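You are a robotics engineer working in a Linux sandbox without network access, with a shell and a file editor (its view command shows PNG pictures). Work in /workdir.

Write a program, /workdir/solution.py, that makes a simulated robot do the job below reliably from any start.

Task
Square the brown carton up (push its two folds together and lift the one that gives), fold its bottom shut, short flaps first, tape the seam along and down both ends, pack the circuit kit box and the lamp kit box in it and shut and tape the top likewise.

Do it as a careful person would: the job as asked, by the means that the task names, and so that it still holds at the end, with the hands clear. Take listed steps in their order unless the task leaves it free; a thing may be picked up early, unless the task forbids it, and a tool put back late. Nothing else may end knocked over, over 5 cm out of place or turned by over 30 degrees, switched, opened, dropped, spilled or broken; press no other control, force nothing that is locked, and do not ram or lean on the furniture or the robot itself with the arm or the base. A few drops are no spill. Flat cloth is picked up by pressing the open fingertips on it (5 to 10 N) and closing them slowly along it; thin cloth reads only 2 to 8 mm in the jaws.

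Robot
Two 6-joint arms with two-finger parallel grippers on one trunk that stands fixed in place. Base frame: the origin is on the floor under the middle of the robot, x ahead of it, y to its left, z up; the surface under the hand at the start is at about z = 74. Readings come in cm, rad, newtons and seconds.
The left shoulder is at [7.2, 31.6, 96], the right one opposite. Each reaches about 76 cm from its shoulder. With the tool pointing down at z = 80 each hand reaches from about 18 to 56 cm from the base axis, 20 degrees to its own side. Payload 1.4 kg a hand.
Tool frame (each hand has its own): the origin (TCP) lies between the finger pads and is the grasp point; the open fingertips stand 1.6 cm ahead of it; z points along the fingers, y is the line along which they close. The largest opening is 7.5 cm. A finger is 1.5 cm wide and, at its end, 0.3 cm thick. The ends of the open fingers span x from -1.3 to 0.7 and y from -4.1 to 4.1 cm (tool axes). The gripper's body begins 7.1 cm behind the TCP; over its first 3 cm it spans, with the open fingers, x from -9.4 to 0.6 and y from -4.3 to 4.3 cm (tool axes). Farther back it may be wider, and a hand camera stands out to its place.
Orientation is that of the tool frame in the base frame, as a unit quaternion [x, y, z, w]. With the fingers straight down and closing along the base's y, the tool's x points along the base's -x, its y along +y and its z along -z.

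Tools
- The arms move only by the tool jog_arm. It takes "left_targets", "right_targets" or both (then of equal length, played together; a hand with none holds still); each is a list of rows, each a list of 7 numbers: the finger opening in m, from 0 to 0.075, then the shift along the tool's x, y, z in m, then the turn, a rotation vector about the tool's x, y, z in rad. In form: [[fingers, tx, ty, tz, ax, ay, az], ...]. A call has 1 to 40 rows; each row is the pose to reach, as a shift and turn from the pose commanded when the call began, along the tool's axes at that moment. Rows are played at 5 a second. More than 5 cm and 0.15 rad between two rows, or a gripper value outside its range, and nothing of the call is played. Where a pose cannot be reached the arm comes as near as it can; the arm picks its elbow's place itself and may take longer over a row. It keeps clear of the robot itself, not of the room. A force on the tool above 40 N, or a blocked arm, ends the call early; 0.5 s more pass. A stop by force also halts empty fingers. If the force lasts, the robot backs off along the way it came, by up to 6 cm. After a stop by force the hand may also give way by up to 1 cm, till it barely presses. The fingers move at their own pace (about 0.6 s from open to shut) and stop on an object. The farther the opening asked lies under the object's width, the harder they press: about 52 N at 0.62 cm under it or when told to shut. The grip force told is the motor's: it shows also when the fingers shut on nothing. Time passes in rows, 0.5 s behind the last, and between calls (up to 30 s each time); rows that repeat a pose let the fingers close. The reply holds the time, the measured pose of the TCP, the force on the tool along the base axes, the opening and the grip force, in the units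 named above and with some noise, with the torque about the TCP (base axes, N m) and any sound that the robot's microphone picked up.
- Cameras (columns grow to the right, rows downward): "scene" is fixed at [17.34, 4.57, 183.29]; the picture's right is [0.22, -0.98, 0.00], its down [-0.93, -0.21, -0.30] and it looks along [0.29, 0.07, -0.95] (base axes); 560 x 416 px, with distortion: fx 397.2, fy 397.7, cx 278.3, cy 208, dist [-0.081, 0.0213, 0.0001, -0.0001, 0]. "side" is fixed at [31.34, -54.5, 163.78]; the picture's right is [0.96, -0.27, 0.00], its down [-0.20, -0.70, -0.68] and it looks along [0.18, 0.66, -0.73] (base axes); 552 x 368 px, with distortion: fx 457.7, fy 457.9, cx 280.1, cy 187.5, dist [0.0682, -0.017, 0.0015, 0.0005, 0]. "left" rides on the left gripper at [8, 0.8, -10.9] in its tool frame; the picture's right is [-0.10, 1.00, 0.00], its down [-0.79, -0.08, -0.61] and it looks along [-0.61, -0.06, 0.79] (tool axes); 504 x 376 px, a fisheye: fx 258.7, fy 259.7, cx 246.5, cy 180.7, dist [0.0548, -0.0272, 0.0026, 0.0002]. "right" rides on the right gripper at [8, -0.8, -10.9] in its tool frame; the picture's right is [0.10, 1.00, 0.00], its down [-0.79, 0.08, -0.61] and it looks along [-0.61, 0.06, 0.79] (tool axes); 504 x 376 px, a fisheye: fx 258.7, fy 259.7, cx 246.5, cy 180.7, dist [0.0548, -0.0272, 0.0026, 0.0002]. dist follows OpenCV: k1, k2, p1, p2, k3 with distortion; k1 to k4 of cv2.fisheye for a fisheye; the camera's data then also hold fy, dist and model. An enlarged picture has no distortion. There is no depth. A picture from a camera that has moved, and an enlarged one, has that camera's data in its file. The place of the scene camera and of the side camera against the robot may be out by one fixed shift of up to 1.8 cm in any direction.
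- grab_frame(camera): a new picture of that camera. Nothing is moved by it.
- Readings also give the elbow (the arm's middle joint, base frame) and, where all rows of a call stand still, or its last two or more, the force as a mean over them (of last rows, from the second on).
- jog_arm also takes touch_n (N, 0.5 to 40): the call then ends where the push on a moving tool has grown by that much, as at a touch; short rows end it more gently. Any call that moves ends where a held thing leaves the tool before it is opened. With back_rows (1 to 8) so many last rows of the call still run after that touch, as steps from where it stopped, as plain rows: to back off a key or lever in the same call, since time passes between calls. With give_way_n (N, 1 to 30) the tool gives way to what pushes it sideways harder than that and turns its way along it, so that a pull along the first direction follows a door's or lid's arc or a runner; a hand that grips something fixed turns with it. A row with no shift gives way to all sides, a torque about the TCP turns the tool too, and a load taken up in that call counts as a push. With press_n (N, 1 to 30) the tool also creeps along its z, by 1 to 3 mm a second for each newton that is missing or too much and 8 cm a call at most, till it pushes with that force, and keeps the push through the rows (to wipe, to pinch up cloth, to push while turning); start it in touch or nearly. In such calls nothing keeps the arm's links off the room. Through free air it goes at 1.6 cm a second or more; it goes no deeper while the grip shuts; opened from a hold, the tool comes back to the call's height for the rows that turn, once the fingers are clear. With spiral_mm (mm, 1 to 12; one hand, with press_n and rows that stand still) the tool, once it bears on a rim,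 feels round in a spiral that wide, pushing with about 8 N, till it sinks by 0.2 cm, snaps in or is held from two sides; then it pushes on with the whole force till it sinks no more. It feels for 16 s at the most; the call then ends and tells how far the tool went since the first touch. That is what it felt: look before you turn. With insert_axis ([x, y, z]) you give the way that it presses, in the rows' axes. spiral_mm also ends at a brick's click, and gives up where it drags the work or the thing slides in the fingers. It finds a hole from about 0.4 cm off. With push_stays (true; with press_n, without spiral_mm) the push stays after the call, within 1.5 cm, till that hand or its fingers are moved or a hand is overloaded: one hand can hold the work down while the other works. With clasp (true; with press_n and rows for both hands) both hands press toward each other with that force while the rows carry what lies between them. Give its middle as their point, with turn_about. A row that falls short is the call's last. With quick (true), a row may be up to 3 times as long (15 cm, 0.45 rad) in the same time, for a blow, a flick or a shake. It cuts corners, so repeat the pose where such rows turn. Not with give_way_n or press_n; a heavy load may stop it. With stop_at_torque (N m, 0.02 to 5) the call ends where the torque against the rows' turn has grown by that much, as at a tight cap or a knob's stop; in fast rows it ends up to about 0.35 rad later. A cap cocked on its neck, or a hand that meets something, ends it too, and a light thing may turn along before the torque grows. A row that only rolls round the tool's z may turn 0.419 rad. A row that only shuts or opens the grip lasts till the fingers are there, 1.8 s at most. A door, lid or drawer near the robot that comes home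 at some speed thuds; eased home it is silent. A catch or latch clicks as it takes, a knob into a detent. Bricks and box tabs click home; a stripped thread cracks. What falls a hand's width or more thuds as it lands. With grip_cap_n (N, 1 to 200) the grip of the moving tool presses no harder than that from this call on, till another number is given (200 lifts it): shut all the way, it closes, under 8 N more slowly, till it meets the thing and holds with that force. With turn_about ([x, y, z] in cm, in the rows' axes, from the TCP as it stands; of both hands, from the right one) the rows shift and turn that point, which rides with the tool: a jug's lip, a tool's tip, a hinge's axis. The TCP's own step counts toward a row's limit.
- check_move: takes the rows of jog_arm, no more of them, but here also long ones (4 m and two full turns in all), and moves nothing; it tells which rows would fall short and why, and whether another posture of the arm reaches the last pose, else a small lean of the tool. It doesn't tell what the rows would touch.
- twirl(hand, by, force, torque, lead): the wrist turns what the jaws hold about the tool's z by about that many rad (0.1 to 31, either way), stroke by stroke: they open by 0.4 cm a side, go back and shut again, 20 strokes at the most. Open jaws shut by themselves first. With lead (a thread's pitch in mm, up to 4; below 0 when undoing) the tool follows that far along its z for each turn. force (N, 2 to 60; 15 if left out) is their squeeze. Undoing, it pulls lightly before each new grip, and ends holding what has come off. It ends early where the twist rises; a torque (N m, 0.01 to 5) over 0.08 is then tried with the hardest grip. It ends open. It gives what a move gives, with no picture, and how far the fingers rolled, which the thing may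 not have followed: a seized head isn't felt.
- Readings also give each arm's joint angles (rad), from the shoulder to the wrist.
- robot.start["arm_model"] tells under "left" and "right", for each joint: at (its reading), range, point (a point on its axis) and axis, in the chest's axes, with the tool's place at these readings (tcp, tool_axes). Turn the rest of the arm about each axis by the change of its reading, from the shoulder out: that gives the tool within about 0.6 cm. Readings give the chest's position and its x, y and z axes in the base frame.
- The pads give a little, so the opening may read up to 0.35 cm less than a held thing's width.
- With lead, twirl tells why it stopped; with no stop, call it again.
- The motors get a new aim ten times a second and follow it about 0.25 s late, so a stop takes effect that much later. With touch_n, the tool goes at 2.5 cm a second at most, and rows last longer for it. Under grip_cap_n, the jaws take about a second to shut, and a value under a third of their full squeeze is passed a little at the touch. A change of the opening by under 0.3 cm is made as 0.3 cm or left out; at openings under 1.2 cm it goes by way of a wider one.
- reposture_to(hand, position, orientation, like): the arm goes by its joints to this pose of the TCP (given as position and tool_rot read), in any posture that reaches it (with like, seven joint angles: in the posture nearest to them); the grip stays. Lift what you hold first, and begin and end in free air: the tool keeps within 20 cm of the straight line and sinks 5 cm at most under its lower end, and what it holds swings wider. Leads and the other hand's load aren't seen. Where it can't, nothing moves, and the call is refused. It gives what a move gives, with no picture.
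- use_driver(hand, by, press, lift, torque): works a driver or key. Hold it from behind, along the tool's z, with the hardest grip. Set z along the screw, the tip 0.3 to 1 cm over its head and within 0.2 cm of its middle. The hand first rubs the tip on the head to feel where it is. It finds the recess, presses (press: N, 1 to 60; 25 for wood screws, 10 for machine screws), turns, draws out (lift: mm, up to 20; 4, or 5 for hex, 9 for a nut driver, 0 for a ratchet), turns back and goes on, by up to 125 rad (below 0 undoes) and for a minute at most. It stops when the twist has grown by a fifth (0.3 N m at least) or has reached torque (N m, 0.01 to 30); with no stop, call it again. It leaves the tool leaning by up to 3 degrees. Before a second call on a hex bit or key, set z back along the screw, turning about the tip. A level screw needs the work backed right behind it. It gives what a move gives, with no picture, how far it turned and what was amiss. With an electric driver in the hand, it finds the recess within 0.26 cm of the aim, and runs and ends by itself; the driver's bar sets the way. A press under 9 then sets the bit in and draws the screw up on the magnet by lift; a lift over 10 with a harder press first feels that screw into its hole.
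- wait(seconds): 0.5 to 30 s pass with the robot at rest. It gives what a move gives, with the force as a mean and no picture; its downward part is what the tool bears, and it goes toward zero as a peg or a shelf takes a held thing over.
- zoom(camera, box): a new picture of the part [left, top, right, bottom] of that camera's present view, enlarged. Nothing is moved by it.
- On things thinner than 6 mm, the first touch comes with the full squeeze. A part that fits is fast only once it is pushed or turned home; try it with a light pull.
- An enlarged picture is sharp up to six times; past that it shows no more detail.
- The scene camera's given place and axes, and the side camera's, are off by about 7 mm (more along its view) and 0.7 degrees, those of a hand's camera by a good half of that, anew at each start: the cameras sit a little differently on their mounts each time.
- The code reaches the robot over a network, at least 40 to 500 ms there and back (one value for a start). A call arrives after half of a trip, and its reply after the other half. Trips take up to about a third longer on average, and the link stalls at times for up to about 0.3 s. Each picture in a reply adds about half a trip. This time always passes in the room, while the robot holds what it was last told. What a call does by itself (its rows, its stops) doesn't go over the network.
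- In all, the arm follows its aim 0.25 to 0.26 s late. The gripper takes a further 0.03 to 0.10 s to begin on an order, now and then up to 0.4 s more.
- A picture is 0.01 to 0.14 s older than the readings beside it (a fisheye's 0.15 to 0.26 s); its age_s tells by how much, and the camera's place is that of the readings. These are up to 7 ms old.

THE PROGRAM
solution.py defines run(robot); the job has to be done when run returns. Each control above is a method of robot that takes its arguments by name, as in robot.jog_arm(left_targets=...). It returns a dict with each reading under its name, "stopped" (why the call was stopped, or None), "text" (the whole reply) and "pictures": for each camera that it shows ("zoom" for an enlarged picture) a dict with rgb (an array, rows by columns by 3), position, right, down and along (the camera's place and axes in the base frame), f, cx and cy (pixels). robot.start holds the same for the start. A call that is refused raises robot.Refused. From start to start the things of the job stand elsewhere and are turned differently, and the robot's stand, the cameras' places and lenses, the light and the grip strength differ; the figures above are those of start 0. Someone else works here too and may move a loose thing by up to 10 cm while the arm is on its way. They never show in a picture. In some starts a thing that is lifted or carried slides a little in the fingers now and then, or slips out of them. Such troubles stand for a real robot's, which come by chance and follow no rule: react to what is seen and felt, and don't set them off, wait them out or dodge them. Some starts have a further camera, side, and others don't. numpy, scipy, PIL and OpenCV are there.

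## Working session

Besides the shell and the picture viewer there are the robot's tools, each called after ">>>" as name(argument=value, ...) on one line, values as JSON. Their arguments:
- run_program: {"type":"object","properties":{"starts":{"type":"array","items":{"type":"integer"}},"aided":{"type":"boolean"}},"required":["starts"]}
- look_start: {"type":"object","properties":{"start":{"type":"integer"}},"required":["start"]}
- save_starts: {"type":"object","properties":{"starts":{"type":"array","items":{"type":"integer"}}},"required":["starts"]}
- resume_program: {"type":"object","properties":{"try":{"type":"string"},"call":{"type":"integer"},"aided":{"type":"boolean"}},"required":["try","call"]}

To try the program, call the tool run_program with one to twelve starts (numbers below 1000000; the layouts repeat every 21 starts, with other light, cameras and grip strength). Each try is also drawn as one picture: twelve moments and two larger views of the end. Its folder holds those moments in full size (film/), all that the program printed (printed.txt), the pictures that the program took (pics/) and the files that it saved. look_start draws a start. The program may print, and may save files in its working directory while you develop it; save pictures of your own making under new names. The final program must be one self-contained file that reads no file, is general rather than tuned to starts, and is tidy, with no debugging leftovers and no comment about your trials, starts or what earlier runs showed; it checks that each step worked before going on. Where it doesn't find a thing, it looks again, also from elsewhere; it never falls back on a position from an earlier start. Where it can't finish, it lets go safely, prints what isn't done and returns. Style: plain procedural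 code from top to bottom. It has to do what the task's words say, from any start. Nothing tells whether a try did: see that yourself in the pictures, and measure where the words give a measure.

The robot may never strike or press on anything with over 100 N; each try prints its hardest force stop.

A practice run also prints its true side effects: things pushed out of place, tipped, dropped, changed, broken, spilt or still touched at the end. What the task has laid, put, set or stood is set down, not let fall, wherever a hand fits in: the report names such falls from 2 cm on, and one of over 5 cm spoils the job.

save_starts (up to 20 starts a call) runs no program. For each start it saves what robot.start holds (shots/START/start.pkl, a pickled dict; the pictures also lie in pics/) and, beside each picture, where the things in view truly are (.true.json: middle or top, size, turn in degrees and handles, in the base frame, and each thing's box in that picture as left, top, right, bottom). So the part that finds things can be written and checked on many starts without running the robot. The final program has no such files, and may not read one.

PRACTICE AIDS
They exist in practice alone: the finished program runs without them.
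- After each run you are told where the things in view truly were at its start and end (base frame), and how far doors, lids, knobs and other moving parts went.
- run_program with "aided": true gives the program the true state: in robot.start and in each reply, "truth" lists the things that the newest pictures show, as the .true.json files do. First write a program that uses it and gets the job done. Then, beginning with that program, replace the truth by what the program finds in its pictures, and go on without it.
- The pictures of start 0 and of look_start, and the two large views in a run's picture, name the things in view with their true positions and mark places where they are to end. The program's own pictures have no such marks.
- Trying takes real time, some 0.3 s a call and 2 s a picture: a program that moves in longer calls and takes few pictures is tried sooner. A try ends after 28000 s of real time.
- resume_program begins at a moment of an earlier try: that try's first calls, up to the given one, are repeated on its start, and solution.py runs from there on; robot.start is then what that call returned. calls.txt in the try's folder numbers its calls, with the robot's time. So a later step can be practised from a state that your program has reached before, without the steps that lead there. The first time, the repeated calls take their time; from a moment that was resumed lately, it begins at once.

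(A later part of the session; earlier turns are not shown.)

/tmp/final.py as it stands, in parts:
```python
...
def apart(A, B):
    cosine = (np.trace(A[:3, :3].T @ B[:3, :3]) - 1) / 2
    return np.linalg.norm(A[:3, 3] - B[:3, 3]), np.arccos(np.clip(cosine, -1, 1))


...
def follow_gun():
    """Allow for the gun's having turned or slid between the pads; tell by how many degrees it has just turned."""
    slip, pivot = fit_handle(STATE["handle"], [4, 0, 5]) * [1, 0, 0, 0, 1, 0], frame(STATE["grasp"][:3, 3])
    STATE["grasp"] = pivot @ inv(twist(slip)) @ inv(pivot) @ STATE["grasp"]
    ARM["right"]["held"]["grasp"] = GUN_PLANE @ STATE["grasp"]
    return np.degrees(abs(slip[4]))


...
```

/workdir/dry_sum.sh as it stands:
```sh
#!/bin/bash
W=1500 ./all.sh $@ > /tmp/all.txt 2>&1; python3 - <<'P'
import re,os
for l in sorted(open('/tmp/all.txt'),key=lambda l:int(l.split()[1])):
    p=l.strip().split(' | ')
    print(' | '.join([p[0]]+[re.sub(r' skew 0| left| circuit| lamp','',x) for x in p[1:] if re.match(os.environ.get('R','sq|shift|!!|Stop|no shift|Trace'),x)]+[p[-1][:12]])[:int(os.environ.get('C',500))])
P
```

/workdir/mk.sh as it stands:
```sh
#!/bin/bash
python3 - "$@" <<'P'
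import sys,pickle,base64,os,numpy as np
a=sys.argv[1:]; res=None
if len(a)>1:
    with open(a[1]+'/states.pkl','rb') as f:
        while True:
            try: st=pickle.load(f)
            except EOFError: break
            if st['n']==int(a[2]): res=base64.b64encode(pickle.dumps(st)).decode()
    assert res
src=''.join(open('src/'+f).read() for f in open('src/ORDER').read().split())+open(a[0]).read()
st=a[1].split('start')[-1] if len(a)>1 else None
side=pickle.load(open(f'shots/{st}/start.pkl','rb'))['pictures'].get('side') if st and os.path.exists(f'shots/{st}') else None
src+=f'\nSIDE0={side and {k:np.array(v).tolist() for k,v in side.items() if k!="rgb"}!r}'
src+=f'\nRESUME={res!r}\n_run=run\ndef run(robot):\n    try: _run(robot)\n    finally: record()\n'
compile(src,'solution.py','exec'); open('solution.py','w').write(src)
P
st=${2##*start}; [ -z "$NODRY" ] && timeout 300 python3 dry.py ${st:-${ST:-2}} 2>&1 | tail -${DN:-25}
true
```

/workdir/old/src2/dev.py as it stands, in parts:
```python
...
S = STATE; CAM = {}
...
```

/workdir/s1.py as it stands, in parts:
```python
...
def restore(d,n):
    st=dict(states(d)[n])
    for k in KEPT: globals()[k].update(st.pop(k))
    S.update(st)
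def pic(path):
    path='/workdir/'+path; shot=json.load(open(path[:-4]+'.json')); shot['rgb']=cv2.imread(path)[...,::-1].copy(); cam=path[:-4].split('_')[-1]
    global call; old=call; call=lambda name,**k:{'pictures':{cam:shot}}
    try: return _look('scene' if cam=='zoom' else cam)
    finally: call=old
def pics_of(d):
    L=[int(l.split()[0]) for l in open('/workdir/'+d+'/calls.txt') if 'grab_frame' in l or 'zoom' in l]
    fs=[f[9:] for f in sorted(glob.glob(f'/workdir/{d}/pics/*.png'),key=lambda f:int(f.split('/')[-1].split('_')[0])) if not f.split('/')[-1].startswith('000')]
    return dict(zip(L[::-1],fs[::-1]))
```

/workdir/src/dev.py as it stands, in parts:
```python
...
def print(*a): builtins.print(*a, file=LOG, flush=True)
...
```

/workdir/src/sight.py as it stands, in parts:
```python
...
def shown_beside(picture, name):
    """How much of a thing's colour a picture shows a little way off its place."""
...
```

View /workdir/v/a.jpg

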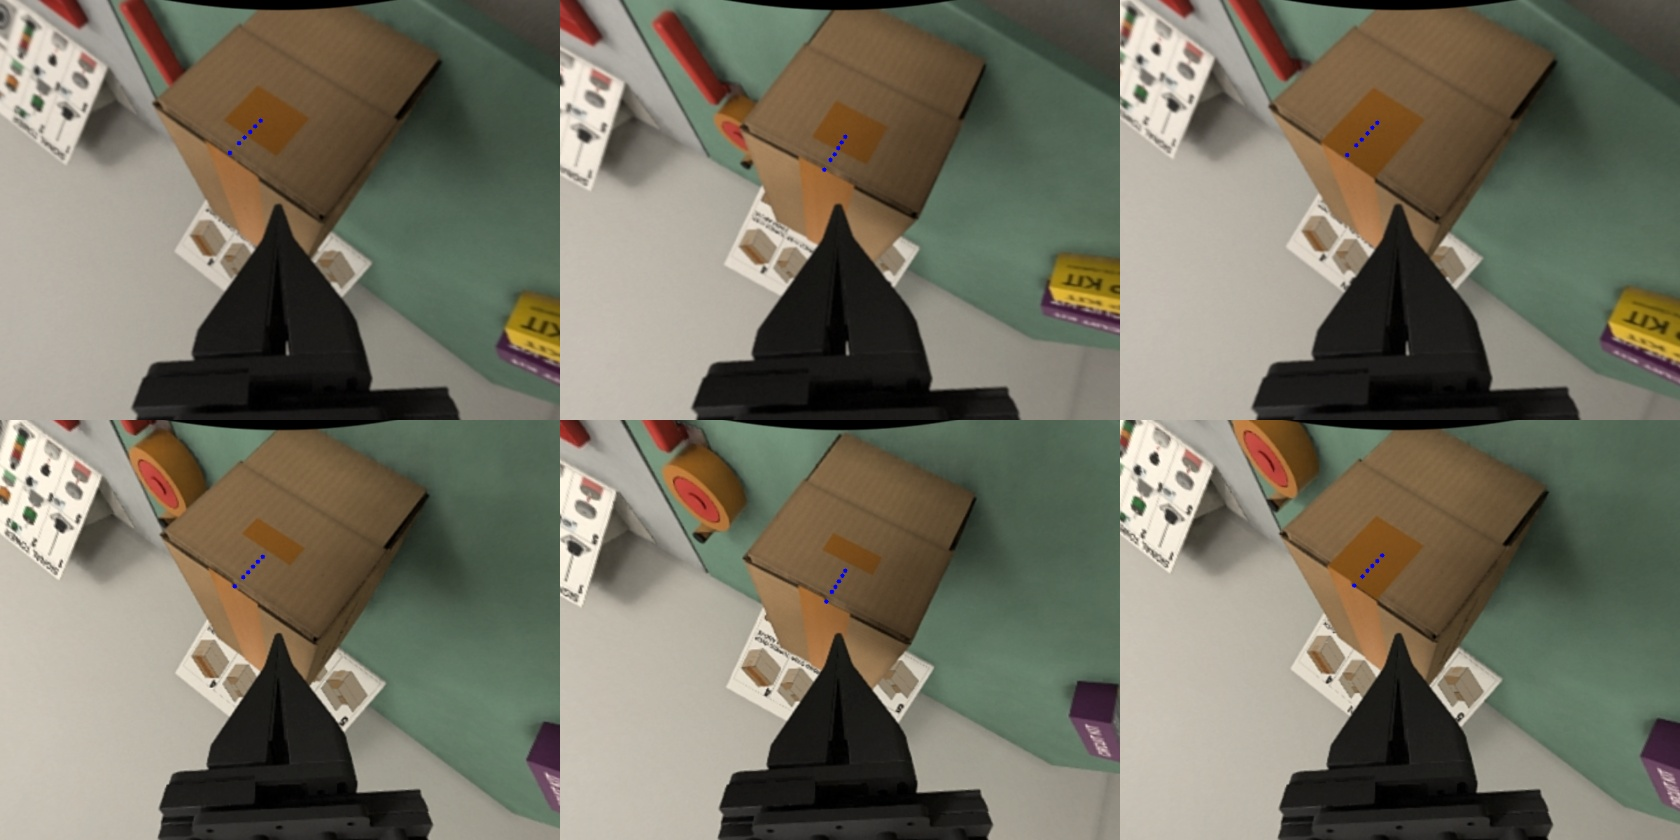

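```bash
cd /workdir && ls -d runs/09[3-9]_* runs/10*_* | wc -l; grep -B3 -A1 "DROPPED" runs/09[3-9]_*/log.txt runs/10*_*/log.txt | grep -v "resync\|handle\|^--" | cut -c6-170; grep -h "held thing left" runs/0[5-9]*_*/log.txt runs/10*_*/log.txt | wc -l;  grep -l "held thing left" runs/0[5-9]*_*/log.txt runs/10*_*/log.txt | cut -d/ -f2 | tr '\n' ' '
```

```text
83
096_start14/log.txt-carry 10 margin 12
096_start14/log.txt-[419] STOP stopped in row 6 (right hand): the held thing left the tool; the commanded pose is now the measured one
096_start14/log.txt:DROPPED 420 55.2,-10.5,87.6
096_start14/log.txt-flaps 44.1,-32.2,-179.7,0.3,-0.3 0.07,0.11,0.55,1.29,1.87 0.86
096_start8/log.txt-[169] ** tape gun slid in hand -24.6,-7.1,27.1 tilt 0
096_start8/log.txt-[169] STOP stopped in row 4 (right hand): the held thing left the tool; the commanded pose is now the measured one
096_start8/log.txt:DROPPED 170 48.9,-6.2,114.0
096_start8/log.txt-flaps 38.2,-3.6,-165.0,55.3,52.6 0.09,0.09,0.70,3.46,7.61 0.98
097_start14/log.txt-carry 10 margin 12
097_start14/log.txt-[373] STOP stopped in row 5 (right hand): the held thing left the tool; the commanded pose is now the measured one
097_start14/log.txt:DROPPED 374 54.9,-1.4,85.9
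097_start14/log.txt-flaps 44.1,-33.1,-190.5,0.6,0.0 0.09,0.12,0.73,1.33,2.00 0.8
097_start16/log.txt-[267] gripped R 69.5,-27.5,78.3 e0.6,0.1,0.4/1 F-3,0,6 g4.7 
097_start16/log.txt-[268] STOP stopped in row 7 (right hand): the held thing left the tool; the commanded pose is now the measured one
097_start16/log.txt:DROPPED 269 67.8,-27.5,89.0
097_start16/log.txt-flaps 48.4,-33.9,-182.4,1.3,-0.3 0.07,0.11,0.66,1.21,1.81 0.94
097_start17/log.txt-carry 10 margin 12
097_start17/log.txt-[297] STOP stopped in row 6 (left hand): the held thing left the tool; the commanded pose is now the measured one
097_start17/log.txt:DROPPED 298 58.8,28.9,87.8
097_start17/log.txt-flaps 45.6,0.6,-98.2,-0.2,-0.2 0.19,0.08,0.61,1.50,1.50 0.95
109_start58/log.txt-[52] gripped R 62.6,-5.5,78.1 e0.0,-0.1,-0.1/0 F-8,-5,2 g4.9 
109_start58/log.txt-[53] STOP stopped in row 6 (right hand): the held thing left the tool; the commanded pose is now the measured one
109_start58/log.txt:DROPPED 54 62.4,-9.7,83.9
109_start58/log.txt-square at 44.5,-24.9,-117.8 -> 52.0,-22.0,-107.0 margin 3
9
083_start0 084_start13 086_start7 096_start14 096_start8 097_start14 097_start16 097_start17 109_start58 
```

```bash
cd /workdir && NODRY=1 ./mk.sh none.py && R='sq|shift|!!|Stop|no shift|Trace' C=400 ./dry_sum.sh 12 5; python3 final.py /tmp/final.py | grep -v "unused local"; python3 - <<'E'
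exec(open('/workdir/s1.py').read())
d='runs/109_start54'; P=pics_of(d); restore(d,151); S['beside']={}
print(shown_beside(pic(P[151]),'tape gun'))
d='runs/109_start53'; P=pics_of(d); restore(d,189); p=pic(P[189]); look=lambda *a:p; g=S['grasp'].copy(); print(follow_gun(), apart(g,S['grasp']))
E
```

```text
== 5 sq 47,-7,-100 -> 46,-6,-100 m10 | shift 50,19,28 -> 42,30,25 m17 h 2 p 85 | shift 59,35,144 -> 57,36,136 m18 h 2 p 55 | ok 285
== 12 sq 48,2,-106 -> 46,6,-72 m10 | shift 46,26,0 -> 60,36,31 m15 h 5 p 35 | shift 60,36,31 -> 57,36,31 m18 h 2 p 55 | ok 288
unused: []
UNDEFINED top hand
UNDEFINED top camera
UNDEFINED top corner
UNDEFINED top way
duplicates: []
prints: ['print(f"Stopped: {trouble}. Not done: {\', \'.join(name for name, _ in steps)}.")']
lines 1998 longest 181
35
  handle 0.0,0.0,0.0,0.0,0.1,1.0 0.02
0.1489819986292857 (np.float64(0.0), np.float64(0.0026002264021623435))
```

>>> run_program(starts=[65,66,67,68,69,70,71,73,74,75,76], aided=true)

```text
start 65: the program ran to its end; ended at 845 s after 412 calls; force stops 0; side effects: none; picture: runs/110_start65/film.png
truly, at the start (base frame, cm): brown carton middle [48.0, 4.7, 74.2], turned -104.0 degrees; circuit kit box middle [49.1, 32.3, 77.2], turned 18.0 degrees; brown carton inside top [43.6, 5.8, 81.8], turned -104.0 degrees; lamp kit box middle [45.8, 46.6, 77.2], turned -130.0 degrees; red tape gun middle [54.0, -29.7, 76.9], turned 16.0 degrees; brown carton right bottom flap middle [35.2, -11.1, 74.4], turned to -0.0 degrees (shut 90.0, open 0.0); brown carton right wall middle [43.4, -13.2, 74.4], turned to 2.0 degrees (shut 90.0, open 0.0); brown carton back bottom flap middle [35.7, -7.6, 75.1], turned to 0.0 degrees (shut 90.0, open 0.0); brown carton back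 wall middle [44.3, -9.8, 75.1], turned to 178.0 degrees (shut 90.0, open 0.0); brown carton back top flap middle [52.9, -12.0, 75.1], turned to 0.0 degrees (shut 90.0, open 0.0); scrap tray middle [56.5, -63.0, 75.5], turned -90.0 degrees
truly, at the end (base frame, cm): brown carton middle [43.3, -7.6, 79.2], turned 4.0 degrees; circuit kit box middle [43.5, -20.4, 78.0], turned -176.0 degrees; brown carton inside top [43.8, -15.3, 74.8], turned 4.0 degrees; lamp kit box middle [43.3, -13.4, 78.0], turned 10.0 degrees; brown carton left top flap middle [36.5, -15.8, 83.9], turned to 90.0 degrees (shut 90.0, open 0.0); brown carton back wall middle [44.5, -23.0, 79.2], turned to 90.3 degrees (shut 90.0, open 0.0); brown carton back top flap middle [44.2, -19.2, 84.3], turned to 90.0 degrees (shut 90.0, open 0.0); brown carton left wall middle [32.7, -16.1, 79.2], turned to 89.7 degrees (shut 90.0, open 0.0); brown carton left bottom flap middle [36.5, -15.8, 74.5], turned to 89.7 degrees (shut 90.0, open 0.0); brown carton back bottom flap middle [44.2, -19.2, 74.2], turned to 90.0 degrees (shut 90.0, open 0.0); brown carton front top flap middle [43.6, -11.4, 84.3], turned to 90.3 degrees (shut 90.0, open 0.0); red tape gun middle [54.1, -30.1, 76.9], turned 17.0 degrees; scrap tray middle [56.5, -63.0, 75.5], turned -90.0 degrees
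truly, parts that move: brown carton right bottom flap turns from 90 (shut) to 0 (open) degrees: -0 at the start, -0 to 122.4 on the way, 89.7 at the end; brown carton right wall turns from 90 (shut) to 0 (open) degrees: 2 at the start, 2 to 135 on the way, 89.7 at the end; brown carton back bottom flap turns from 90 (shut) to 0 (open) degrees: 0 at the start, -1.7 to 90.3 on the way, 90 at the end; brown carton back wall turns from 90 (shut) to 0 (open) degrees: 178 at the start, 45 to 178 on the way, 90.3 at the end; brown carton back top flap turns from 90 (shut) to 0 (open) degrees: 0 at the start, -0.4 to 90.3 on the way, 90 at the end; brown carton front bottom flap turns from 90 (shut) to 0 (open) degrees: 0 at the start, -2.3 to 90.3 on the way, 90 at the end; brown carton left bottom flap turns from 90 (shut) to 0 (open) degrees: 0 at the start, 0 to 121.5 on the way, 89.7 at the end; brown carton left wall turns from 90 (shut) to 0 (open) degrees: 2 at the start, 2 to 135 on the way, 89.7 at the end

start 66: the program ran to its end; ended at 41 s after 27 calls; force stops 0; side effects: none; picture: runs/110_start66/film.png
truly, at the start (base frame, cm): circuit kit box middle [49.5, 28.0, 77.2], turned 2.0 degrees; brown carton inside top [42.5, 9.5, 81.8], turned -90.0 degrees; lamp kit box middle [50.0, 35.8, 77.2], turned 173.0 degrees; brown carton back bottom flap middle [38.1, -5.5, 75.1], turned to 0.0 degrees (shut 90.0, open 0.0); brown carton right bottom flap middle [38.5, -9.0, 74.4], turned to -0.0 degrees (shut 90.0, open 0.0); brown carton front bottom flap middle [38.1, 9.5, 74.2], turned to 0.0 degrees (shut 90.0, open 0.0); brown carton left bottom flap middle [38.5, 13.0, 74.8], turned to 0.0 degrees (shut 90.0, open 0.0);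 brown carton back wall middle [47.0, -5.5, 75.1], turned to 178.0 degrees (shut 90.0, open 0.0); brown carton right wall middle [47.0, -9.0, 74.4], turned to 2.0 degrees (shut 90.0, open 0.0); brown carton left wall middle [47.0, 13.0, 74.8], turned to 2.0 degrees (shut 90.0, open 0.0); brown carton back top flap middle [55.9, -5.5, 75.1], turned to 0.0 degrees (shut 90.0, open 0.0); brown carton right top flap middle [55.5, -9.0, 74.4], turned to -0.0 degrees (shut 90.0, open 0.0); brown carton front top flap middle [55.9, 9.5, 74.2], turned to 0.0 degrees (shut 90.0, open 0.0); brown carton left top flap middle [55.5, 13.0, 74.8], turned to 0.0 degrees (shut 90.0, open 0.0); red tape gun middle [50.4, -29.6, 76.9], turned 10.0 degrees
truly, at the end (base frame, cm): brown carton middle [47.0, 9.5, 74.2], turned -90.0 degrees; circuit kit box middle [49.5, 28.0, 77.2], turned 2.0 degrees; brown carton inside top [42.5, 9.5, 81.8], turned -90.0 degrees; lamp kit box middle [50.0, 35.8, 77.2], turned 173.0 degrees; red tape gun middle [50.4, -29.6, 76.9], turned 10.0 degrees; scrap tray middle [56.5, -63.0, 75.5], turned -90.0 degrees; brown carton left bottom flap middle [38.5, 13.0, 74.8], turned to 0.0 degrees (shut 90.0, open 0.0)
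truly, parts that move: brown carton back bottom flap turns from 90 (shut) to 0 (open) degrees: 0 at the start, 0 to 0 on the way, 0 at the end; brown carton right bottom flap turns from 90 (shut) to 0 (open) degrees: -0 at the start, -0 to -0 on the way, -0 at the end; brown carton front bottom flap turns from 90 (shut) to 0 (open) degrees: 0 at the start, 0 to 0 on the way, 0 at the end; brown carton left bottom flap turns from 90 (shut) to 0 (open) degrees: 0 at the start, 0 to 0 on the way, 0 at the end; brown carton back wall turns from 90 (shut) to 0 (open) degrees: 178 at the start, 178 to 178 on the way, 178 at the end; brown carton right wall turns from 90 (shut) to 0 (open) degrees: 2 at the start, 2 to 2 on the way, 2 at the end; brown carton left wall turns from 90 (shut) to 0 (open) degrees: 2 at the start, 2 to 2 on the way, 2 at the end; brown carton back top flap turns from 90 (shut) to 0 (open) degrees: 0 at the start, 0 to 0 on the way, 0 at the end
Stopped: the circuit kit box is not to be seen. Not done: find the things, square the carton up, stand it bottom up, fold the bottom shut, tape the bottom, pack the kit boxes, fold the top shut, tape the top.

start 67: the program ran to its end; ended at 1063 s after 502 calls; force stops 6, the hardest at 50 N; side effects: none; picture: runs/110_start67/film.png
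truly, at the start (base frame, cm): circuit kit box middle [52.8, 20.5, 77.2], turned -151.0 degrees; brown carton inside top [46.8, 0.9, 81.8], turned -116.0 degrees; lamp kit box middle [56.5, 34.2, 77.2], turned 31.0 degrees; red tape gun middle [49.3, -39.7, 76.9], turned 13.0 degrees; brown carton right wall middle [42.6, -17.7, 74.4], turned to 2.0 degrees (shut 90.0, open 0.0); brown carton right bottom flap middle [35.0, -13.9, 74.4], turned to -0.0 degrees (shut 90.0, open 0.0); brown carton back wall middle [44.2, -14.5, 75.1], turned to 178.0 degrees (shut 90.0, open 0.0); brown carton back bottom flap middle [36.2, -10.6, 75.1], turned to 0.0 degrees (shut 90.0, open 0.0); brown carton back top flap middle [52.1, -18.5, 75.1], turned to 0.0 degrees (shut 90.0, open 0.0)
truly, at the end (base frame, cm): brown carton middle [54.5, -30.1, 79.2], turned 100.0 degrees; circuit kit box middle [67.1, -28.8, 78.0], turned 100.0 degrees; brown carton inside top [62.1, -28.7, 74.8], turned 100.0 degrees; lamp kit box middle [59.8, -29.6, 78.0], turned -76.0 degrees; red tape gun middle [39.3, -38.3, 78.6], turned 22.0 degrees; brown carton front top flap middle [57.5, -29.6, 86.6], turned to 52.7 degrees (shut 90.0, open 0.0); brown carton left top flap middle [63.3, -35.8, 84.0], turned to 88.4 degrees (shut 90.0, open 0.0)
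truly, parts that move: brown carton right wall turns from 90 (shut) to 0 (open) degrees: 2 at the start, 2 to 135.1 on the way, 88.2 at the end; brown carton right bottom flap turns from 90 (shut) to 0 (open) degrees: -0 at the start, -0 to 122.5 on the way, 89.7 at the end; brown carton back wall turns from 90 (shut) to 0 (open) degrees: 178 at the start, 45 to 178 on the way, 91.8 at the end; brown carton back bottom flap turns from 90 (shut) to 0 (open) degrees: 0 at the start, -1.7 to 90.3 on the way, 90 at the end; brown carton back top flap turns from 90 (shut) to 0 (open) degrees: 0 at the start, -1 to 90.3 on the way, 41.9 at the end; brown carton front bottom flap turns from 90 (shut) to 0 (open) degrees: 0 at the start, -0.3 to 90.3 on the way, 90 at the end; brown carton left bottom flap turns from 90 (shut) to 0 (open) degrees: 0 at the start, 0 to 122.9 on the way, 89.7 at the end; brown carton left wall turns from 90 (shut) to 0 (open) degrees: 2 at the start, 2 to 135.1 on the way, 88.2 at the end
Stopped: the tape gun is not to be seen. Not done: tape the top.

start 68: the program ran to its end; ended at 1041 s after 450 calls; force stops 0; side effects: none; picture: runs/110_start68/film.png
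truly, at the start (base frame, cm): brown carton middle [48.7, 0.0, 74.2], turned -100.0 degrees; circuit kit box middle [50.2, 19.4, 77.2], turned 28.0 degrees; brown carton inside top [44.3, 0.8, 81.8], turned -100.0 degrees; lamp kit box middle [59.8, 35.2, 77.2], turned 144.0 degrees; brown carton back bottom flap middle [37.2, -13.1, 75.1], turned to 0.0 degrees (shut 90.0, open 0.0); brown carton right bottom flap middle [37.0, -16.7, 74.4], turned to -0.0 degrees (shut 90.0, open 0.0); brown carton back wall middle [46.0, -14.7, 75.1], turned to 178.0 degrees (shut 90.0, open 0.0); brown carton front bottom flap middle [39.9, 1.6, 74.2], turned to 0.0 degrees (shut 90.0, open 0.0); brown carton left bottom flap middle [40.9, 5.0, 74.8], turned to 0.0 degrees (shut 90.0, open 0.0); brown carton left wall middle [49.3, 3.5, 74.8], turned to 2.0 degrees (shut 90.0, open 0.0); brown carton back top flap middle [54.7, -16.3, 75.1], turned to 0.0 degrees (shut 90.0, open 0.0); brown carton front top flap middle [57.4, -1.6, 74.2], turned to 0.0 degrees (shut 90.0, open 0.0); brown carton left top flap middle [57.7, 1.9, 74.8], turned to 0.0 degrees (shut 90.0, open 0.0); red tape gun middle [54.3, -36.6, 76.9], turned 35.0 degrees
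truly, at the end (base frame, cm): brown carton middle [42.3, -3.5, 79.2], turned 14.0 degrees; circuit kit box middle [44.7, -16.0, 78.0], turned -166.0 degrees; brown carton inside top [44.2, -10.9, 74.8], turned 14.0 degrees; lamp kit box middle [43.4, -8.7, 78.0], turned 20.0 degrees; brown carton left top flap middle [37.1, -12.7, 83.9], turned to 90.0 degrees (shut 90.0, open 0.0); red tape gun middle [54.9, -37.1, 76.9], turned 35.0 degrees; brown carton left wall middle [33.4, -13.7, 79.2], turned to 90.0 degrees (shut 90.0, open 0.0); brown carton back wall middle [46.1, -18.3, 79.2], turned to 90.0 degrees (shut 90.0, open 0.0); brown carton back top flap middle [45.2, -14.6, 84.3], turned to 90.1 degrees (shut 90.0, open 0.0); brown carton left bottom flap middle [37.1, -12.7, 74.5], turned to 89.7 degrees (shut 90.0, open 0.0); brown carton back bottom flap middle [45.2, -14.6, 74.2], turned to 90.0 degrees (shut 90.0, open 0.0)
truly, parts that move: brown carton back bottom flap turns from 90 (shut) to 0 (open) degrees: 0 at the start, -2.4 to 90.3 on the way, 90 at the end; brown carton right bottom flap turns from 90 (shut) to 0 (open) degrees: -0 at the start, -0 to 124.3 on the way, 89.7 at the end; brown carton back wall turns from 90 (shut) to 0 (open) degrees: 178 at the start, 45 to 178 on the way, 90 at the end; brown carton front bottom flap turns from 90 (shut) to 0 (open) degrees: 0 at the start, -0.9 to 90.3 on the way, 90 at the end; brown carton left bottom flap turns from 90 (shut) to 0 (open) degrees: 0 at the start, 0 to 123.1 on the way, 89.7 at the end; brown carton left wall turns from 90 (shut) to 0 (open) degrees: 2 at the start, 2 to 135.1 on the way, 90 at the end; brown carton back top flap turns from 90 (shut) to 0 (open) degrees: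 0 at the start, -0.4 to 90.3 on the way, 90.1 at the end; brown carton front top flap turns from 90 (shut) to 0 (open) degrees: 0 at the start, -2.5 to 90.3 on the way, 90.3 at the end

start 69: the program ran to its end; ended at 1064 s after 460 calls; force stops 0; side effects: none; picture: runs/110_start69/film.png
truly, at the start (base frame, cm): circuit kit box middle [57.8, 31.5, 77.2], turned -2.0 degrees; brown carton inside top [47.5, 14.5, 81.8], turned -90.0 degrees; lamp kit box middle [50.6, 43.7, 77.2], turned -52.0 degrees; brown carton left bottom flap middle [43.5, 18.0, 74.8], turned to 0.0 degrees (shut 90.0, open 0.0); brown carton front bottom flap middle [43.1, 14.5, 74.2], turned to 0.0 degrees (shut 90.0, open 0.0); red tape gun middle [55.4, -24.6, 76.9], turned 10.0 degrees; brown carton left wall middle [52.0, 18.0, 74.8], turned to 2.0 degrees (shut 90.0, open 0.0); brown carton right bottom flap middle [43.5, -4.0, 74.4], turned to -0.0 degrees (shut 90.0, open 0.0); brown carton back bottom flap middle [43.1, -0.5, 75.1], turned to 0.0 degrees (shut 90.0, open 0.0); brown carton left top flap middle [60.5, 18.0, 74.8], turned to 0.0 degrees (shut 90.0, open 0.0); scrap tray middle [61.5, -58.0, 75.5], turned -90.0 degrees; brown carton front top flap middle [60.9, 14.5, 74.2], turned to 0.0 degrees (shut 90.0, open 0.0)
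truly, at the end (base frame, cm): brown carton middle [43.5, -2.7, 79.2], turned 7.0 degrees; circuit kit box middle [42.9, -8.0, 78.0], turned -171.0 degrees; lamp kit box middle [43.7, -15.5, 78.0], turned -173.0 degrees; brown carton left top flap middle [37.3, -11.2, 83.9], turned to 90.0 degrees (shut 90.0, open 0.0); brown carton back wall middle [45.8, -17.9, 79.2], turned to 91.0 degrees (shut 90.0, open 0.0); brown carton left wall middle [33.6, -11.7, 79.2], turned to 89.0 degrees (shut 90.0, open 0.0); brown carton back top flap middle [45.3, -14.1, 84.3], turned to 90.1 degrees (shut 90.0, open 0.0)
truly, parts that move: brown carton left bottom flap turns from 90 (shut) to 0 (open) degrees: 0 at the start, 0 to 122.5 on the way, 89.7 at the end; brown carton front bottom flap turns from 90 (shut) to 0 (open) degrees: 0 at the start, -0.8 to 90.3 on the way, 90 at the end; brown carton left wall turns from 90 (shut) to 0 (open) degrees: 2 at the start, 2 to 135 on the way, 89 at the end; brown carton right bottom flap turns from 90 (shut) to 0 (open) degrees: -0 at the start, -0.1 to 121.1 on the way, 89.7 at the end; brown carton back bottom flap turns from 90 (shut) to 0 (open) degrees: 0 at the start, -1.7 to 90.3 on the way, 90 at the end; brown carton left top flap turns from 90 (shut) to 0 (open) degrees: 0 at the start, -0.4 to 101.6 on the way, 90 at the end; brown carton front top flap turns from 90 (shut) to 0 (open) degrees: 0 at the start, -3.8 to 90.3 on the way, 90.3 at the end; brown carton back wall turns from 90 (shut) to 0 (open) degrees: 178 at the start, 45 to 178 on the way, 91 at the end

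start 70: the program ran to its end; ended at 894 s after 432 calls; force stops 0; side effects: none; picture: runs/110_start70/film.png
truly, at the start (base frame, cm): brown carton middle [52.0, 4.5, 74.2], turned -90.0 degrees; circuit kit box middle [60.1, 20.4, 77.2], turned -3.0 degrees; brown carton inside top [47.5, 4.5, 81.8], turned -90.0 degrees; lamp kit box middle [52.5, 42.1, 77.2], turned 51.0 degrees; brown carton back bottom flap middle [43.1, -10.5, 75.1], turned to 0.0 degrees (shut 90.0, open 0.0); brown carton front bottom flap middle [43.1, 4.5, 74.2], turned to 0.0 degrees (shut 90.0, open 0.0); brown carton right bottom flap middle [43.5, -14.0, 74.4], turned to -0.0 degrees (shut 90.0, open 0.0); brown carton left bottom flap middle [43.5, 8.0, 74.8], turned to 0.0 degrees (shut 90.0, open 0.0); brown carton back wall middle [52.0, -10.5, 75.1], turned to 178.0 degrees (shut 90.0, open 0.0); brown carton right wall middle [52.0, -14.0, 74.4], turned to 2.0 degrees (shut 90.0, open 0.0); brown carton left wall middle [52.0, 8.0, 74.8], turned to 2.0 degrees (shut 90.0, open 0.0); brown carton back top flap middle [60.9, -10.5, 75.1], turned to 0.0 degrees (shut 90.0, open 0.0); brown carton right top flap middle [60.5, -14.0, 74.4], turned to -0.0 degrees (shut 90.0, open 0.0); brown carton front top flap middle [60.9, 4.5, 74.2], turned to 0.0 degrees (shut 90.0, open 0.0); brown carton left top flap middle [60.5, 8.0, 74.8], turned to 0.0 degrees (shut 90.0, open 0.0)
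truly, at the end (base frame, cm): brown carton middle [45.6, -10.6, 79.2], turned 0.0 degrees; circuit kit box middle [45.3, -15.9, 78.0], turned -177.0 degrees; brown carton inside top [45.7, -18.3, 74.8], turned 0.0 degrees; lamp kit box middle [45.0, -23.4, 78.0], turned -180.0 degrees; brown carton left top flap middle [38.4, -18.2, 83.9], turned to 90.0 degrees (shut 90.0, open 0.0); brown carton back wall middle [46.0, -25.9, 79.2], turned to 91.2 degrees (shut 90.0, open 0.0); brown carton back top flap middle [46.0, -22.1, 84.3], turned to 90.1 degrees (shut 90.0, open 0.0); brown carton left wall middle [34.6, -18.3, 79.2], turned to 88.8 degrees (shut 90.0, open 0.0); brown carton left bottom flap middle [38.4, -18.2, 74.5], turned to 89.7 degrees (shut 90.0, open 0.0); brown carton back bottom flap middle [46.0, -22.1, 74.2], turned to 90.0 degrees (shut 90.0, open 0.0); brown carton front top flap middle [45.6, -14.4, 84.3], turned to 90.3 degrees (shut 90.0, open 0.0); red tape gun middle [55.6, -34.8, 76.9], turned 10.0 degrees; brown carton right top flap middle [53.2, -18.3, 83.9], turned to 90.0 degrees (shut 90.0, open 0.0)
truly, parts that move: brown carton back bottom flap turns from 90 (shut) to 0 (open) degrees: 0 at the start, -1.7 to 90.3 on the way, 90 at the end; brown carton front bottom flap turns from 90 (shut) to 0 (open) degrees: 0 at the start, -0.3 to 90.3 on the way, 90 at the end; brown carton right bottom flap turns from 90 (shut) to 0 (open) degrees: -0 at the start, -0 to 119.1 on the way, 89.7 at the end; brown carton left bottom flap turns from 90 (shut) to 0 (open) degrees: 0 at the start, 0 to 122.5 on the way, 89.7 at the end; brown carton back wall turns from 90 (shut) to 0 (open) degrees: 178 at the start, 45 to 178 on the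 way, 91.2 at the end; brown carton right wall turns from 90 (shut) to 0 (open) degrees: 2 at the start, 2 to 135 on the way, 88.8 at the end; brown carton left wall turns from 90 (shut) to 0 (open) degrees: 2 at the start, 2 to 135 on the way, 88.8 at the end; brown carton back top flap turns from 90 (shut) to 0 (open) degrees: 0 at the start, -0.2 to 90.3 on the way, 90.1 at the end

start 71: the program ran to its end; ended at 1526 s after 722 calls; force stops 0; side effects: none; picture: runs/110_start71/film.png
truly, at the start (base frame, cm): brown carton middle [47.9, 15.3, 74.2], turned -24.0 degrees; circuit kit box middle [43.7, 34.5, 77.2], turned -5.0 degrees; brown carton inside top [46.1, 11.2, 81.8], turned -24.0 degrees; lamp kit box middle [50.2, 45.1, 77.2], turned -23.0 degrees; brown carton left bottom flap middle [41.2, 9.0, 74.8], turned to 0.0 degrees (shut 90.0, open 0.0); brown carton front bottom flap middle [44.3, 7.2, 74.2], turned to 0.0 degrees (shut 90.0, open 0.0); brown carton left top flap middle [48.2, 24.5, 74.8], turned to 0.0 degrees (shut 90.0, open 0.0); brown carton left wall middle [44.7, 16.7, 74.8], turned to 2.0 degrees (shut 90.0, open 0.0); brown carton front top flap middle [51.6, 23.4, 74.2], turned to 0.0 degrees (shut 90.0, open 0.0); brown carton back bottom flap middle [57.9, 1.0, 75.1], turned to 0.0 degrees (shut 90.0, open 0.0); red tape gun middle [53.6, -20.3, 76.9], turned -6.0 degrees; brown carton back wall middle [61.6, 9.1, 75.1], turned to 178.0 degrees (shut 90.0, open 0.0)
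truly, at the end (base frame, cm): brown carton middle [38.8, -0.2, 79.2], turned 17.0 degrees; circuit kit box middle [41.7, -12.7, 78.0], turned -163.0 degrees; brown carton inside top [41.1, -7.5, 74.8], turned 17.0 degrees; lamp kit box middle [40.0, -5.7, 78.0], turned -163.0 degrees; scrap tray middle [56.5, -58.0, 75.5], turned -90.0 degrees; brown carton left top flap middle [34.2, -9.6, 83.9], turned to 90.0 degrees (shut 90.0, open 0.0); brown carton left wall middle [30.6, -10.8, 79.2], turned to 88.6 degrees (shut 90.0, open 0.0); brown carton back wall middle [43.7, -14.8, 79.2], turned to 91.4 degrees (shut 90.0, open 0.0); brown carton back top flap middle [42.6, -11.2, 84.3], turned to 90.1 degrees (shut 90.0, open 0.0); buzzer middle [56.5, -77.0, 89.2], turned -90.0 degrees
truly, parts that move: brown carton left bottom flap turns from 90 (shut) to 0 (open) degrees: 0 at the start, 0 to 126 on the way, 89.7 at the end; brown carton front bottom flap turns from 90 (shut) to 0 (open) degrees: 0 at the start, 0 to 90.3 on the way, 90 at the end; brown carton left top flap turns from 90 (shut) to 0 (open) degrees: 0 at the start, 0 to 103.7 on the way, 90 at the end; brown carton left wall turns from 90 (shut) to 0 (open) degrees: 2 at the start, 2 to 135.1 on the way, 88.6 at the end; brown carton front top flap turns from 90 (shut) to 0 (open) degrees: 0 at the start, -4.2 to 90.3 on the way, 90.3 at the end; brown carton back bottom flap turns from 90 (shut) to 0 (open) degrees: 0 at the start, -1.7 to 90.3 on the way, 90 at the end; brown carton back wall turns from 90 (shut) to 0 (open) degrees: 178 at the start, 45 to 178 on the way, 91.4 at the end; brown carton right bottom flap turns from 90 (shut) to 0 (open) degrees: -0 at the start, -0 to 123.9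 on the way, 89.7 at the end

start 73: the program ran to its end; ended at 972 s after 439 calls; force stops 0; side effects: none; picture: runs/110_start73/film.png
truly, at the start (base frame, cm): brown carton middle [49.7, 2.6, 74.2], turned -82.0 degrees; circuit kit box middle [64.0, 23.0, 77.2], turned 174.0 degrees; brown carton inside top [45.3, 2.0, 81.8], turned -82.0 degrees; lamp kit box middle [50.5, 36.1, 77.2], turned 179.0 degrees; brown carton front bottom flap middle [40.9, 1.3, 74.2], turned to 0.0 degrees (shut 90.0, open 0.0); brown carton left bottom flap middle [40.8, 4.9, 74.8], turned to 0.0 degrees (shut 90.0, open 0.0); brown carton back bottom flap middle [43.0, -13.5, 75.1], turned to 0.0 degrees (shut 90.0, open 0.0); brown carton left wall middle [49.2, 6.1, 74.8], turned to 2.0 degrees (shut 90.0, open 0.0); brown carton back wall middle [51.8, -12.2, 75.1], turned to 178.0 degrees (shut 90.0, open 0.0); brown carton left top flap middle [57.6, 7.3, 74.8], turned to 0.0 degrees (shut 90.0, open 0.0); brown carton front top flap middle [58.5, 3.9, 74.2], turned to 0.0 degrees (shut 90.0, open 0.0); brown carton back top flap middle [60.6, -11.0, 75.1], turned to 0.0 degrees (shut 90.0, open 0.0)
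truly, at the end (base frame, cm): brown carton middle [43.8, -8.9, 79.2], turned 5.0 degrees; circuit kit box middle [43.9, -14.5, 78.0], turned 10.0 degrees; brown carton inside top [44.4, -16.6, 74.8], turned 5.0 degrees; lamp kit box middle [44.3, -21.7, 78.0], turned 5.0 degrees; brown carton left top flap middle [37.2, -17.2, 83.9], turned to 90.0 degrees (shut 90.0, open 0.0); brown carton back wall middle [45.4, -24.2, 79.2], turned to 91.2 degrees (shut 90.0, open 0.0); brown carton back top flap middle [45.1, -20.4, 84.3], turned to 90.0 degrees (shut 90.0, open 0.0); brown carton left wall middle [33.5, -17.6, 79.2], turned to 88.8 degrees (shut 90.0, open 0.0); brown carton left bottom flap middle [37.2, -17.2, 74.5], turned to 89.7 degrees (shut 90.0, open 0.0); brown carton back bottom flap middle [45.1, -20.4, 74.2], turned to 90.0 degrees (shut 90.0, open 0.0); brown carton front top flap middle [44.1, -12.7, 84.3], turned to 90.3 degrees (shut 90.0, open 0.0); brown carton right top flap middle [51.9, -16.0, 83.9], turned to 90.0 degrees (shut 90.0, open 0.0)
truly, parts that move: brown carton front bottom flap turns from 90 (shut) to 0 (open) degrees: 0 at the start, -0.2 to 90.3 on the way, 90 at the end; brown carton left bottom flap turns from 90 (shut) to 0 (open) degrees: 0 at the start, 0 to 125 on the way, 89.7 at the end; brown carton back bottom flap turns from 90 (shut) to 0 (open) degrees: 0 at the start, -1.7 to 90.3 on the way, 90 at the end; brown carton left wall turns from 90 (shut) to 0 (open) degrees: 2 at the start, 2 to 135 on the way, 88.8 at the end; brown carton back wall turns from 90 (shut) to 0 (open) degrees: 178 at the start, 45 to 178 on the way, 91.2 at the end; brown carton left top flap turns from 90 (shut) to 0 (open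) degrees: 0 at the start, 0 to 102.6 on the way, 90 at the end; brown carton front top flap turns from 90 (shut) to 0 (open) degrees: 0 at the start, -2.9 to 90.3 on the way, 90.3 at the end; brown carton back top flap turns from 90 (shut) to 0 (open) degrees: 0 at the start, -2.3 to 90.3 on the way, 90 at the end

start 74: the program ran to its end; ended at 1015 s after 470 calls; force stops 0; side effects: none; picture: runs/110_start74/film.png
truly, at the start (base frame, cm): circuit kit box middle [38.2, 38.4, 77.2], turned 106.0 degrees; brown carton inside top [48.4, 8.0, 81.8], turned -87.0 degrees; lamp kit box middle [48.8, 43.9, 77.2], turned 90.0 degrees; red tape gun middle [47.9, -25.8, 76.9], turned -13.0 degrees; brown carton right bottom flap middle [45.2, -10.6, 74.4], turned to -0.0 degrees (shut 90.0, open 0.0); brown carton back bottom flap middle [44.7, -7.1, 75.1], turned to 0.0 degrees (shut 90.0, open 0.0); scrap tray middle [51.5, -63.0, 75.5], turned -90.0 degrees; brown carton back wall middle [53.6, -6.7, 75.1], turned to 178.0 degrees (shut 90.0, open 0.0)
truly, at the end (base frame, cm): brown carton middle [40.7, -4.0, 79.2], turned 11.0 degrees; circuit kit box middle [40.9, -9.3, 78.0], turned 14.0 degrees; lamp kit box middle [42.1, -16.7, 78.0], turned -169.0 degrees; scrap tray middle [51.5, -63.0, 75.5], turned -90.0 degrees; brown carton left top flap middle [35.2, -12.9, 83.9], turned to 90.0 degrees (shut 90.0, open 0.0); brown carton left wall middle [31.5, -13.7, 79.2], turned to 88.4 degrees (shut 90.0, open 0.0); brown carton back wall middle [44.2, -19.0, 79.2], turned to 91.6 degrees (shut 90.0, open 0.0); brown carton back top flap middle [43.4, -15.3, 84.3], turned to 90.0 degrees (shut 90.0, open 0.0); red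 tape gun middle [48.1, -25.6, 76.9], turned -13.0 degrees; brown carton left bottom flap middle [35.2, -12.9, 74.5], turned to 89.7 degrees (shut 90.0, open 0.0); buzzer middle [51.5, -82.0, 89.2], turned -90.0 degrees
truly, parts that move: brown carton right bottom flap turns from 90 (shut) to 0 (open) degrees: -0 at the start, -0.2 to 121.8 on the way, 89.7 at the end; brown carton back bottom flap turns from 90 (shut) to 0 (open) degrees: 0 at the start, -0.4 to 90.3 on the way, 90 at the end; brown carton back wall turns from 90 (shut) to 0 (open) degrees: 178 at the start, 45 to 178 on the way, 91.6 at the end; brown carton left bottom flap turns from 90 (shut) to 0 (open) degrees: 0 at the start, 0 to 124.8 on the way, 89.7 at the end; brown carton front bottom flap turns from 90 (shut) to 0 (open) degrees: 0 at the start, -0.1 to 90.3 on the way, 90 at the end; brown carton left wall turns from 90 (shut) to 0 (open) degrees: 2 at the start, 2 to 135 on the way, 88.4 at the end; brown carton left top flap turns from 90 (shut) to 0 (open) degrees: 0 at the start, 0 to 103.8 on the way, 90 at the end; brown carton front top flap turns from 90 (shut) to 0 (open) degrees: 0 at the start, -3.2 to 90.3 on the way, 90.3 at the end

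start 75: the program ran to its end; ended at 995 s after 501 calls; force stops 0; side effects: none; picture: runs/110_start75/film.png
truly, at the start (base frame, cm): circuit kit box middle [46.3, 26.7, 77.2], turned 0.0 degrees; brown carton inside top [46.0, 11.0, 81.8], turned -106.0 degrees; lamp kit box middle [38.3, 41.5, 77.2], turned -58.0 degrees; brown carton back bottom flap middle [37.5, -2.2, 75.1], turned to 0.0 degrees (shut 90.0, open 0.0); brown carton right bottom flap middle [36.9, -5.6, 74.4], turned to -0.0 degrees (shut 90.0, open 0.0); brown carton back wall middle [46.0, -4.7, 75.1], turned to 178.0 degrees (shut 90.0, open 0.0); brown carton right wall middle [45.0, -8.1, 74.4], turned to 2.0 degrees (shut 90.0, open 0.0); brown carton front bottom flap middle [41.7, 12.2, 74.2], turned to 0.0 degrees (shut 90.0, open 0.0); brown carton left bottom flap middle [43.1, 15.5, 74.8], turned to 0.0 degrees (shut 90.0, open 0.0); brown carton left wall middle [51.3, 13.1, 74.8], turned to 2.0 degrees (shut 90.0, open 0.0); brown carton back top flap middle [54.5, -7.2, 75.1], turned to 0.0 degrees (shut 90.0, open 0.0); brown carton right top flap middle [53.2, -10.4, 74.4], turned to -0.0 degrees (shut 90.0, open 0.0); red tape gun middle [45.9, -27.6, 76.9], turned 20.0 degrees; brown carton front top flap middle [58.8, 7.2, 74.2], turned to 0.0 degrees (shut 90.0, open 0.0); brown carton left top flap middle [59.4, 10.7, 74.8], turned to 0.0 degrees (shut 90.0, open 0.0)
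truly, at the end (base frame, cm): brown carton middle [41.7, -3.6, 79.2], turned 12.0 degrees; circuit kit box middle [43.2, -16.4, 78.0], turned -168.0 degrees; brown carton inside top [43.3, -11.1, 74.8], turned 12.0 degrees; lamp kit box middle [42.3, -9.0, 78.0], turned -164.0 degrees; red tape gun middle [46.5, -27.7, 76.9], turned 19.0 degrees; scrap tray middle [51.5, -63.0, 75.5], turned -90.0 degrees; brown carton left top flap middle [36.1, -12.6, 83.9], turned to 90.0 degrees (shut 90.0, open 0.0); brown carton left wall middle [32.4, -13.4, 79.2], turned to 89.6 degrees (shut 90.0, open 0.0); brown carton back wall middle [45.0, -18.6, 79.2], turned to 90.4 degrees (shut 90.0, open 0.0); brown carton back top flap middle [44.2, -14.9, 84.3], turned to 90.1 degrees (shut 90.0, open 0.0); brown carton left bottom flap middle [36.1, -12.6, 74.5], turned to 89.7 degrees (shut 90.0, open 0.0); buzzer middle [51.5, -82.0, 89.2], turned -90.0 degrees
truly, parts that move: brown carton back bottom flap turns from 90 (shut) to 0 (open) degrees: 0 at the start, -1.8 to 90.3 on the way, 90 at the end; brown carton right bottom flap turns from 90 (shut) to 0 (open) degrees: -0 at the start, -0.1 to 123.1 on the way, 89.7 at the end; brown carton back wall turns from 90 (shut) to 0 (open) degrees: 178 at the start, 45 to 178 on the way, 90.4 at the end; brown carton right wall turns from 90 (shut) to 0 (open) degrees: 2 at the start, 2 to 135 on the way, 89.6 at the end; brown carton front bottom flap turns from 90 (shut) to 0 (open) degrees: 0 at the start, 0 to 90.3 on the way, 90 at the end; brown carton left bottom flap turns from 90 (shut) to 0 (open) degrees: 0 at the start, 0 to 121.7 on the way, 89.7 at the end; brown carton left wall turns from 90 (shut) to 0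 (open) degrees: 2 at the start, 2 to 135 on the way, 89.6 at the end; brown carton back top flap turns from 90 (shut) to 0 (open) degrees: 0 at the start, -0.3 to 90.3 on the way, 90.1 at the end

start 76: the program ran to its end; ended at 887 s after 416 calls; force stops 0; side effects: none; picture: runs/110_start76/film.png
truly, at the start (base frame, cm): brown carton middle [47.0, 4.5, 74.2], turned -90.0 degrees; circuit kit box middle [49.5, 23.0, 77.2], turned 2.0 degrees; brown carton inside top [42.5, 4.5, 81.8], turned -90.0 degrees; lamp kit box middle [50.4, 36.1, 77.2], turned 103.0 degrees; brown carton back bottom flap middle [38.1, -10.5, 75.1], turned to 0.0 degrees (shut 90.0, open 0.0); brown carton right bottom flap middle [38.5, -14.0, 74.4], turned to -0.0 degrees (shut 90.0, open 0.0); brown carton front bottom flap middle [38.1, 4.5, 74.2], turned to 0.0 degrees (shut 90.0, open 0.0); brown carton left bottom flap middle [38.5, 8.0, 74.8], turned to 0.0 degrees (shut 90.0, open 0.0); brown carton back wall middle [47.0, -10.5, 75.1], turned to 178.0 degrees (shut 90.0, open 0.0); brown carton right wall middle [47.0, -14.0, 74.4], turned to 2.0 degrees (shut 90.0, open 0.0); brown carton left wall middle [47.0, 8.0, 74.8], turned to 2.0 degrees (shut 90.0, open 0.0); brown carton back top flap middle [55.9, -10.5, 75.1], turned to 0.0 degrees (shut 90.0, open 0.0); brown carton right top flap middle [55.5, -14.0, 74.4], turned to -0.0 degrees (shut 90.0, open 0.0); brown carton front top flap middle [55.9, 4.5, 74.2], turned to 0.0 degrees (shut 90.0, open 0.0); brown carton left top flap middle [55.5, 8.0, 74.8], turned to 0.0 degrees (shut 90.0, open 0.0); red tape gun middle [50.4, -34.6, 76.9], turned 10.0 degrees
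truly, at the end (base frame, cm): brown carton middle [41.3, -3.0, 79.2], turned 12.0 degrees; circuit kit box middle [41.5, -8.5, 78.0], turned -166.0 degrees; brown carton inside top [42.9, -10.5, 74.8], turned 12.0 degrees; lamp kit box middle [43.1, -15.6, 78.0], turned 12.0 degrees; red tape gun middle [51.0, -34.7, 76.9], turned 9.0 degrees; brown carton left top flap middle [35.8, -12.0, 83.9], turned to 90.0 degrees (shut 90.0, open 0.0); brown carton left wall middle [32.1, -12.8, 79.2], turned to 88.9 degrees (shut 90.0, open 0.0); brown carton back wall middle [44.8, -18.0, 79.2], turned to 91.1 degrees (shut 90.0, open 0.0); brown carton back top flap middle [44.0, -14.2, 84.3], turned to 90.1 degrees (shut 90.0, open 0.0); brown carton left bottom flap middle [35.8, -12.0, 74.5], turned to 89.7 degrees (shut 90.0, open 0.0); scrap tray middle [56.5, -68.0, 75.5], turned -90.0 degrees
truly, parts that move: brown carton back bottom flap turns from 90 (shut) to 0 (open) degrees: 0 at the start, -1.7 to 90.3 on the way, 90 at the end; brown carton right bottom flap turns from 90 (shut) to 0 (open) degrees: -0 at the start, -0 to 122.6 on the way, 89.7 at the end; brown carton front bottom flap turns from 90 (shut) to 0 (open) degrees: 0 at the start, 0 to 90.3 on the way, 90 at the end; brown carton left bottom flap turns from 90 (shut) to 0 (open) degrees: 0 at the start, 0 to 121.9 on the way, 89.7 at the end; brown carton back wall turns from 90 (shut) to 0 (open) degrees: 178 at the start, 45 to 178 on the way, 91.1 at the end; brown carton right wall turns from 90 (shut) to 0 (open) degrees: 2 at the start, 2 to 135.1 on the way, 88.9 at the end; brown carton left wall turns from 90 (shut) to 0 (open) degrees: 2 at the start, 2 to 135.1 on the way, 88.9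 at the end; brown carton back top flap turns from 90 (shut) to 0 (open) degrees: 0 at the start, -1.6 to 90.3 on the way, 90.1 at the end
```

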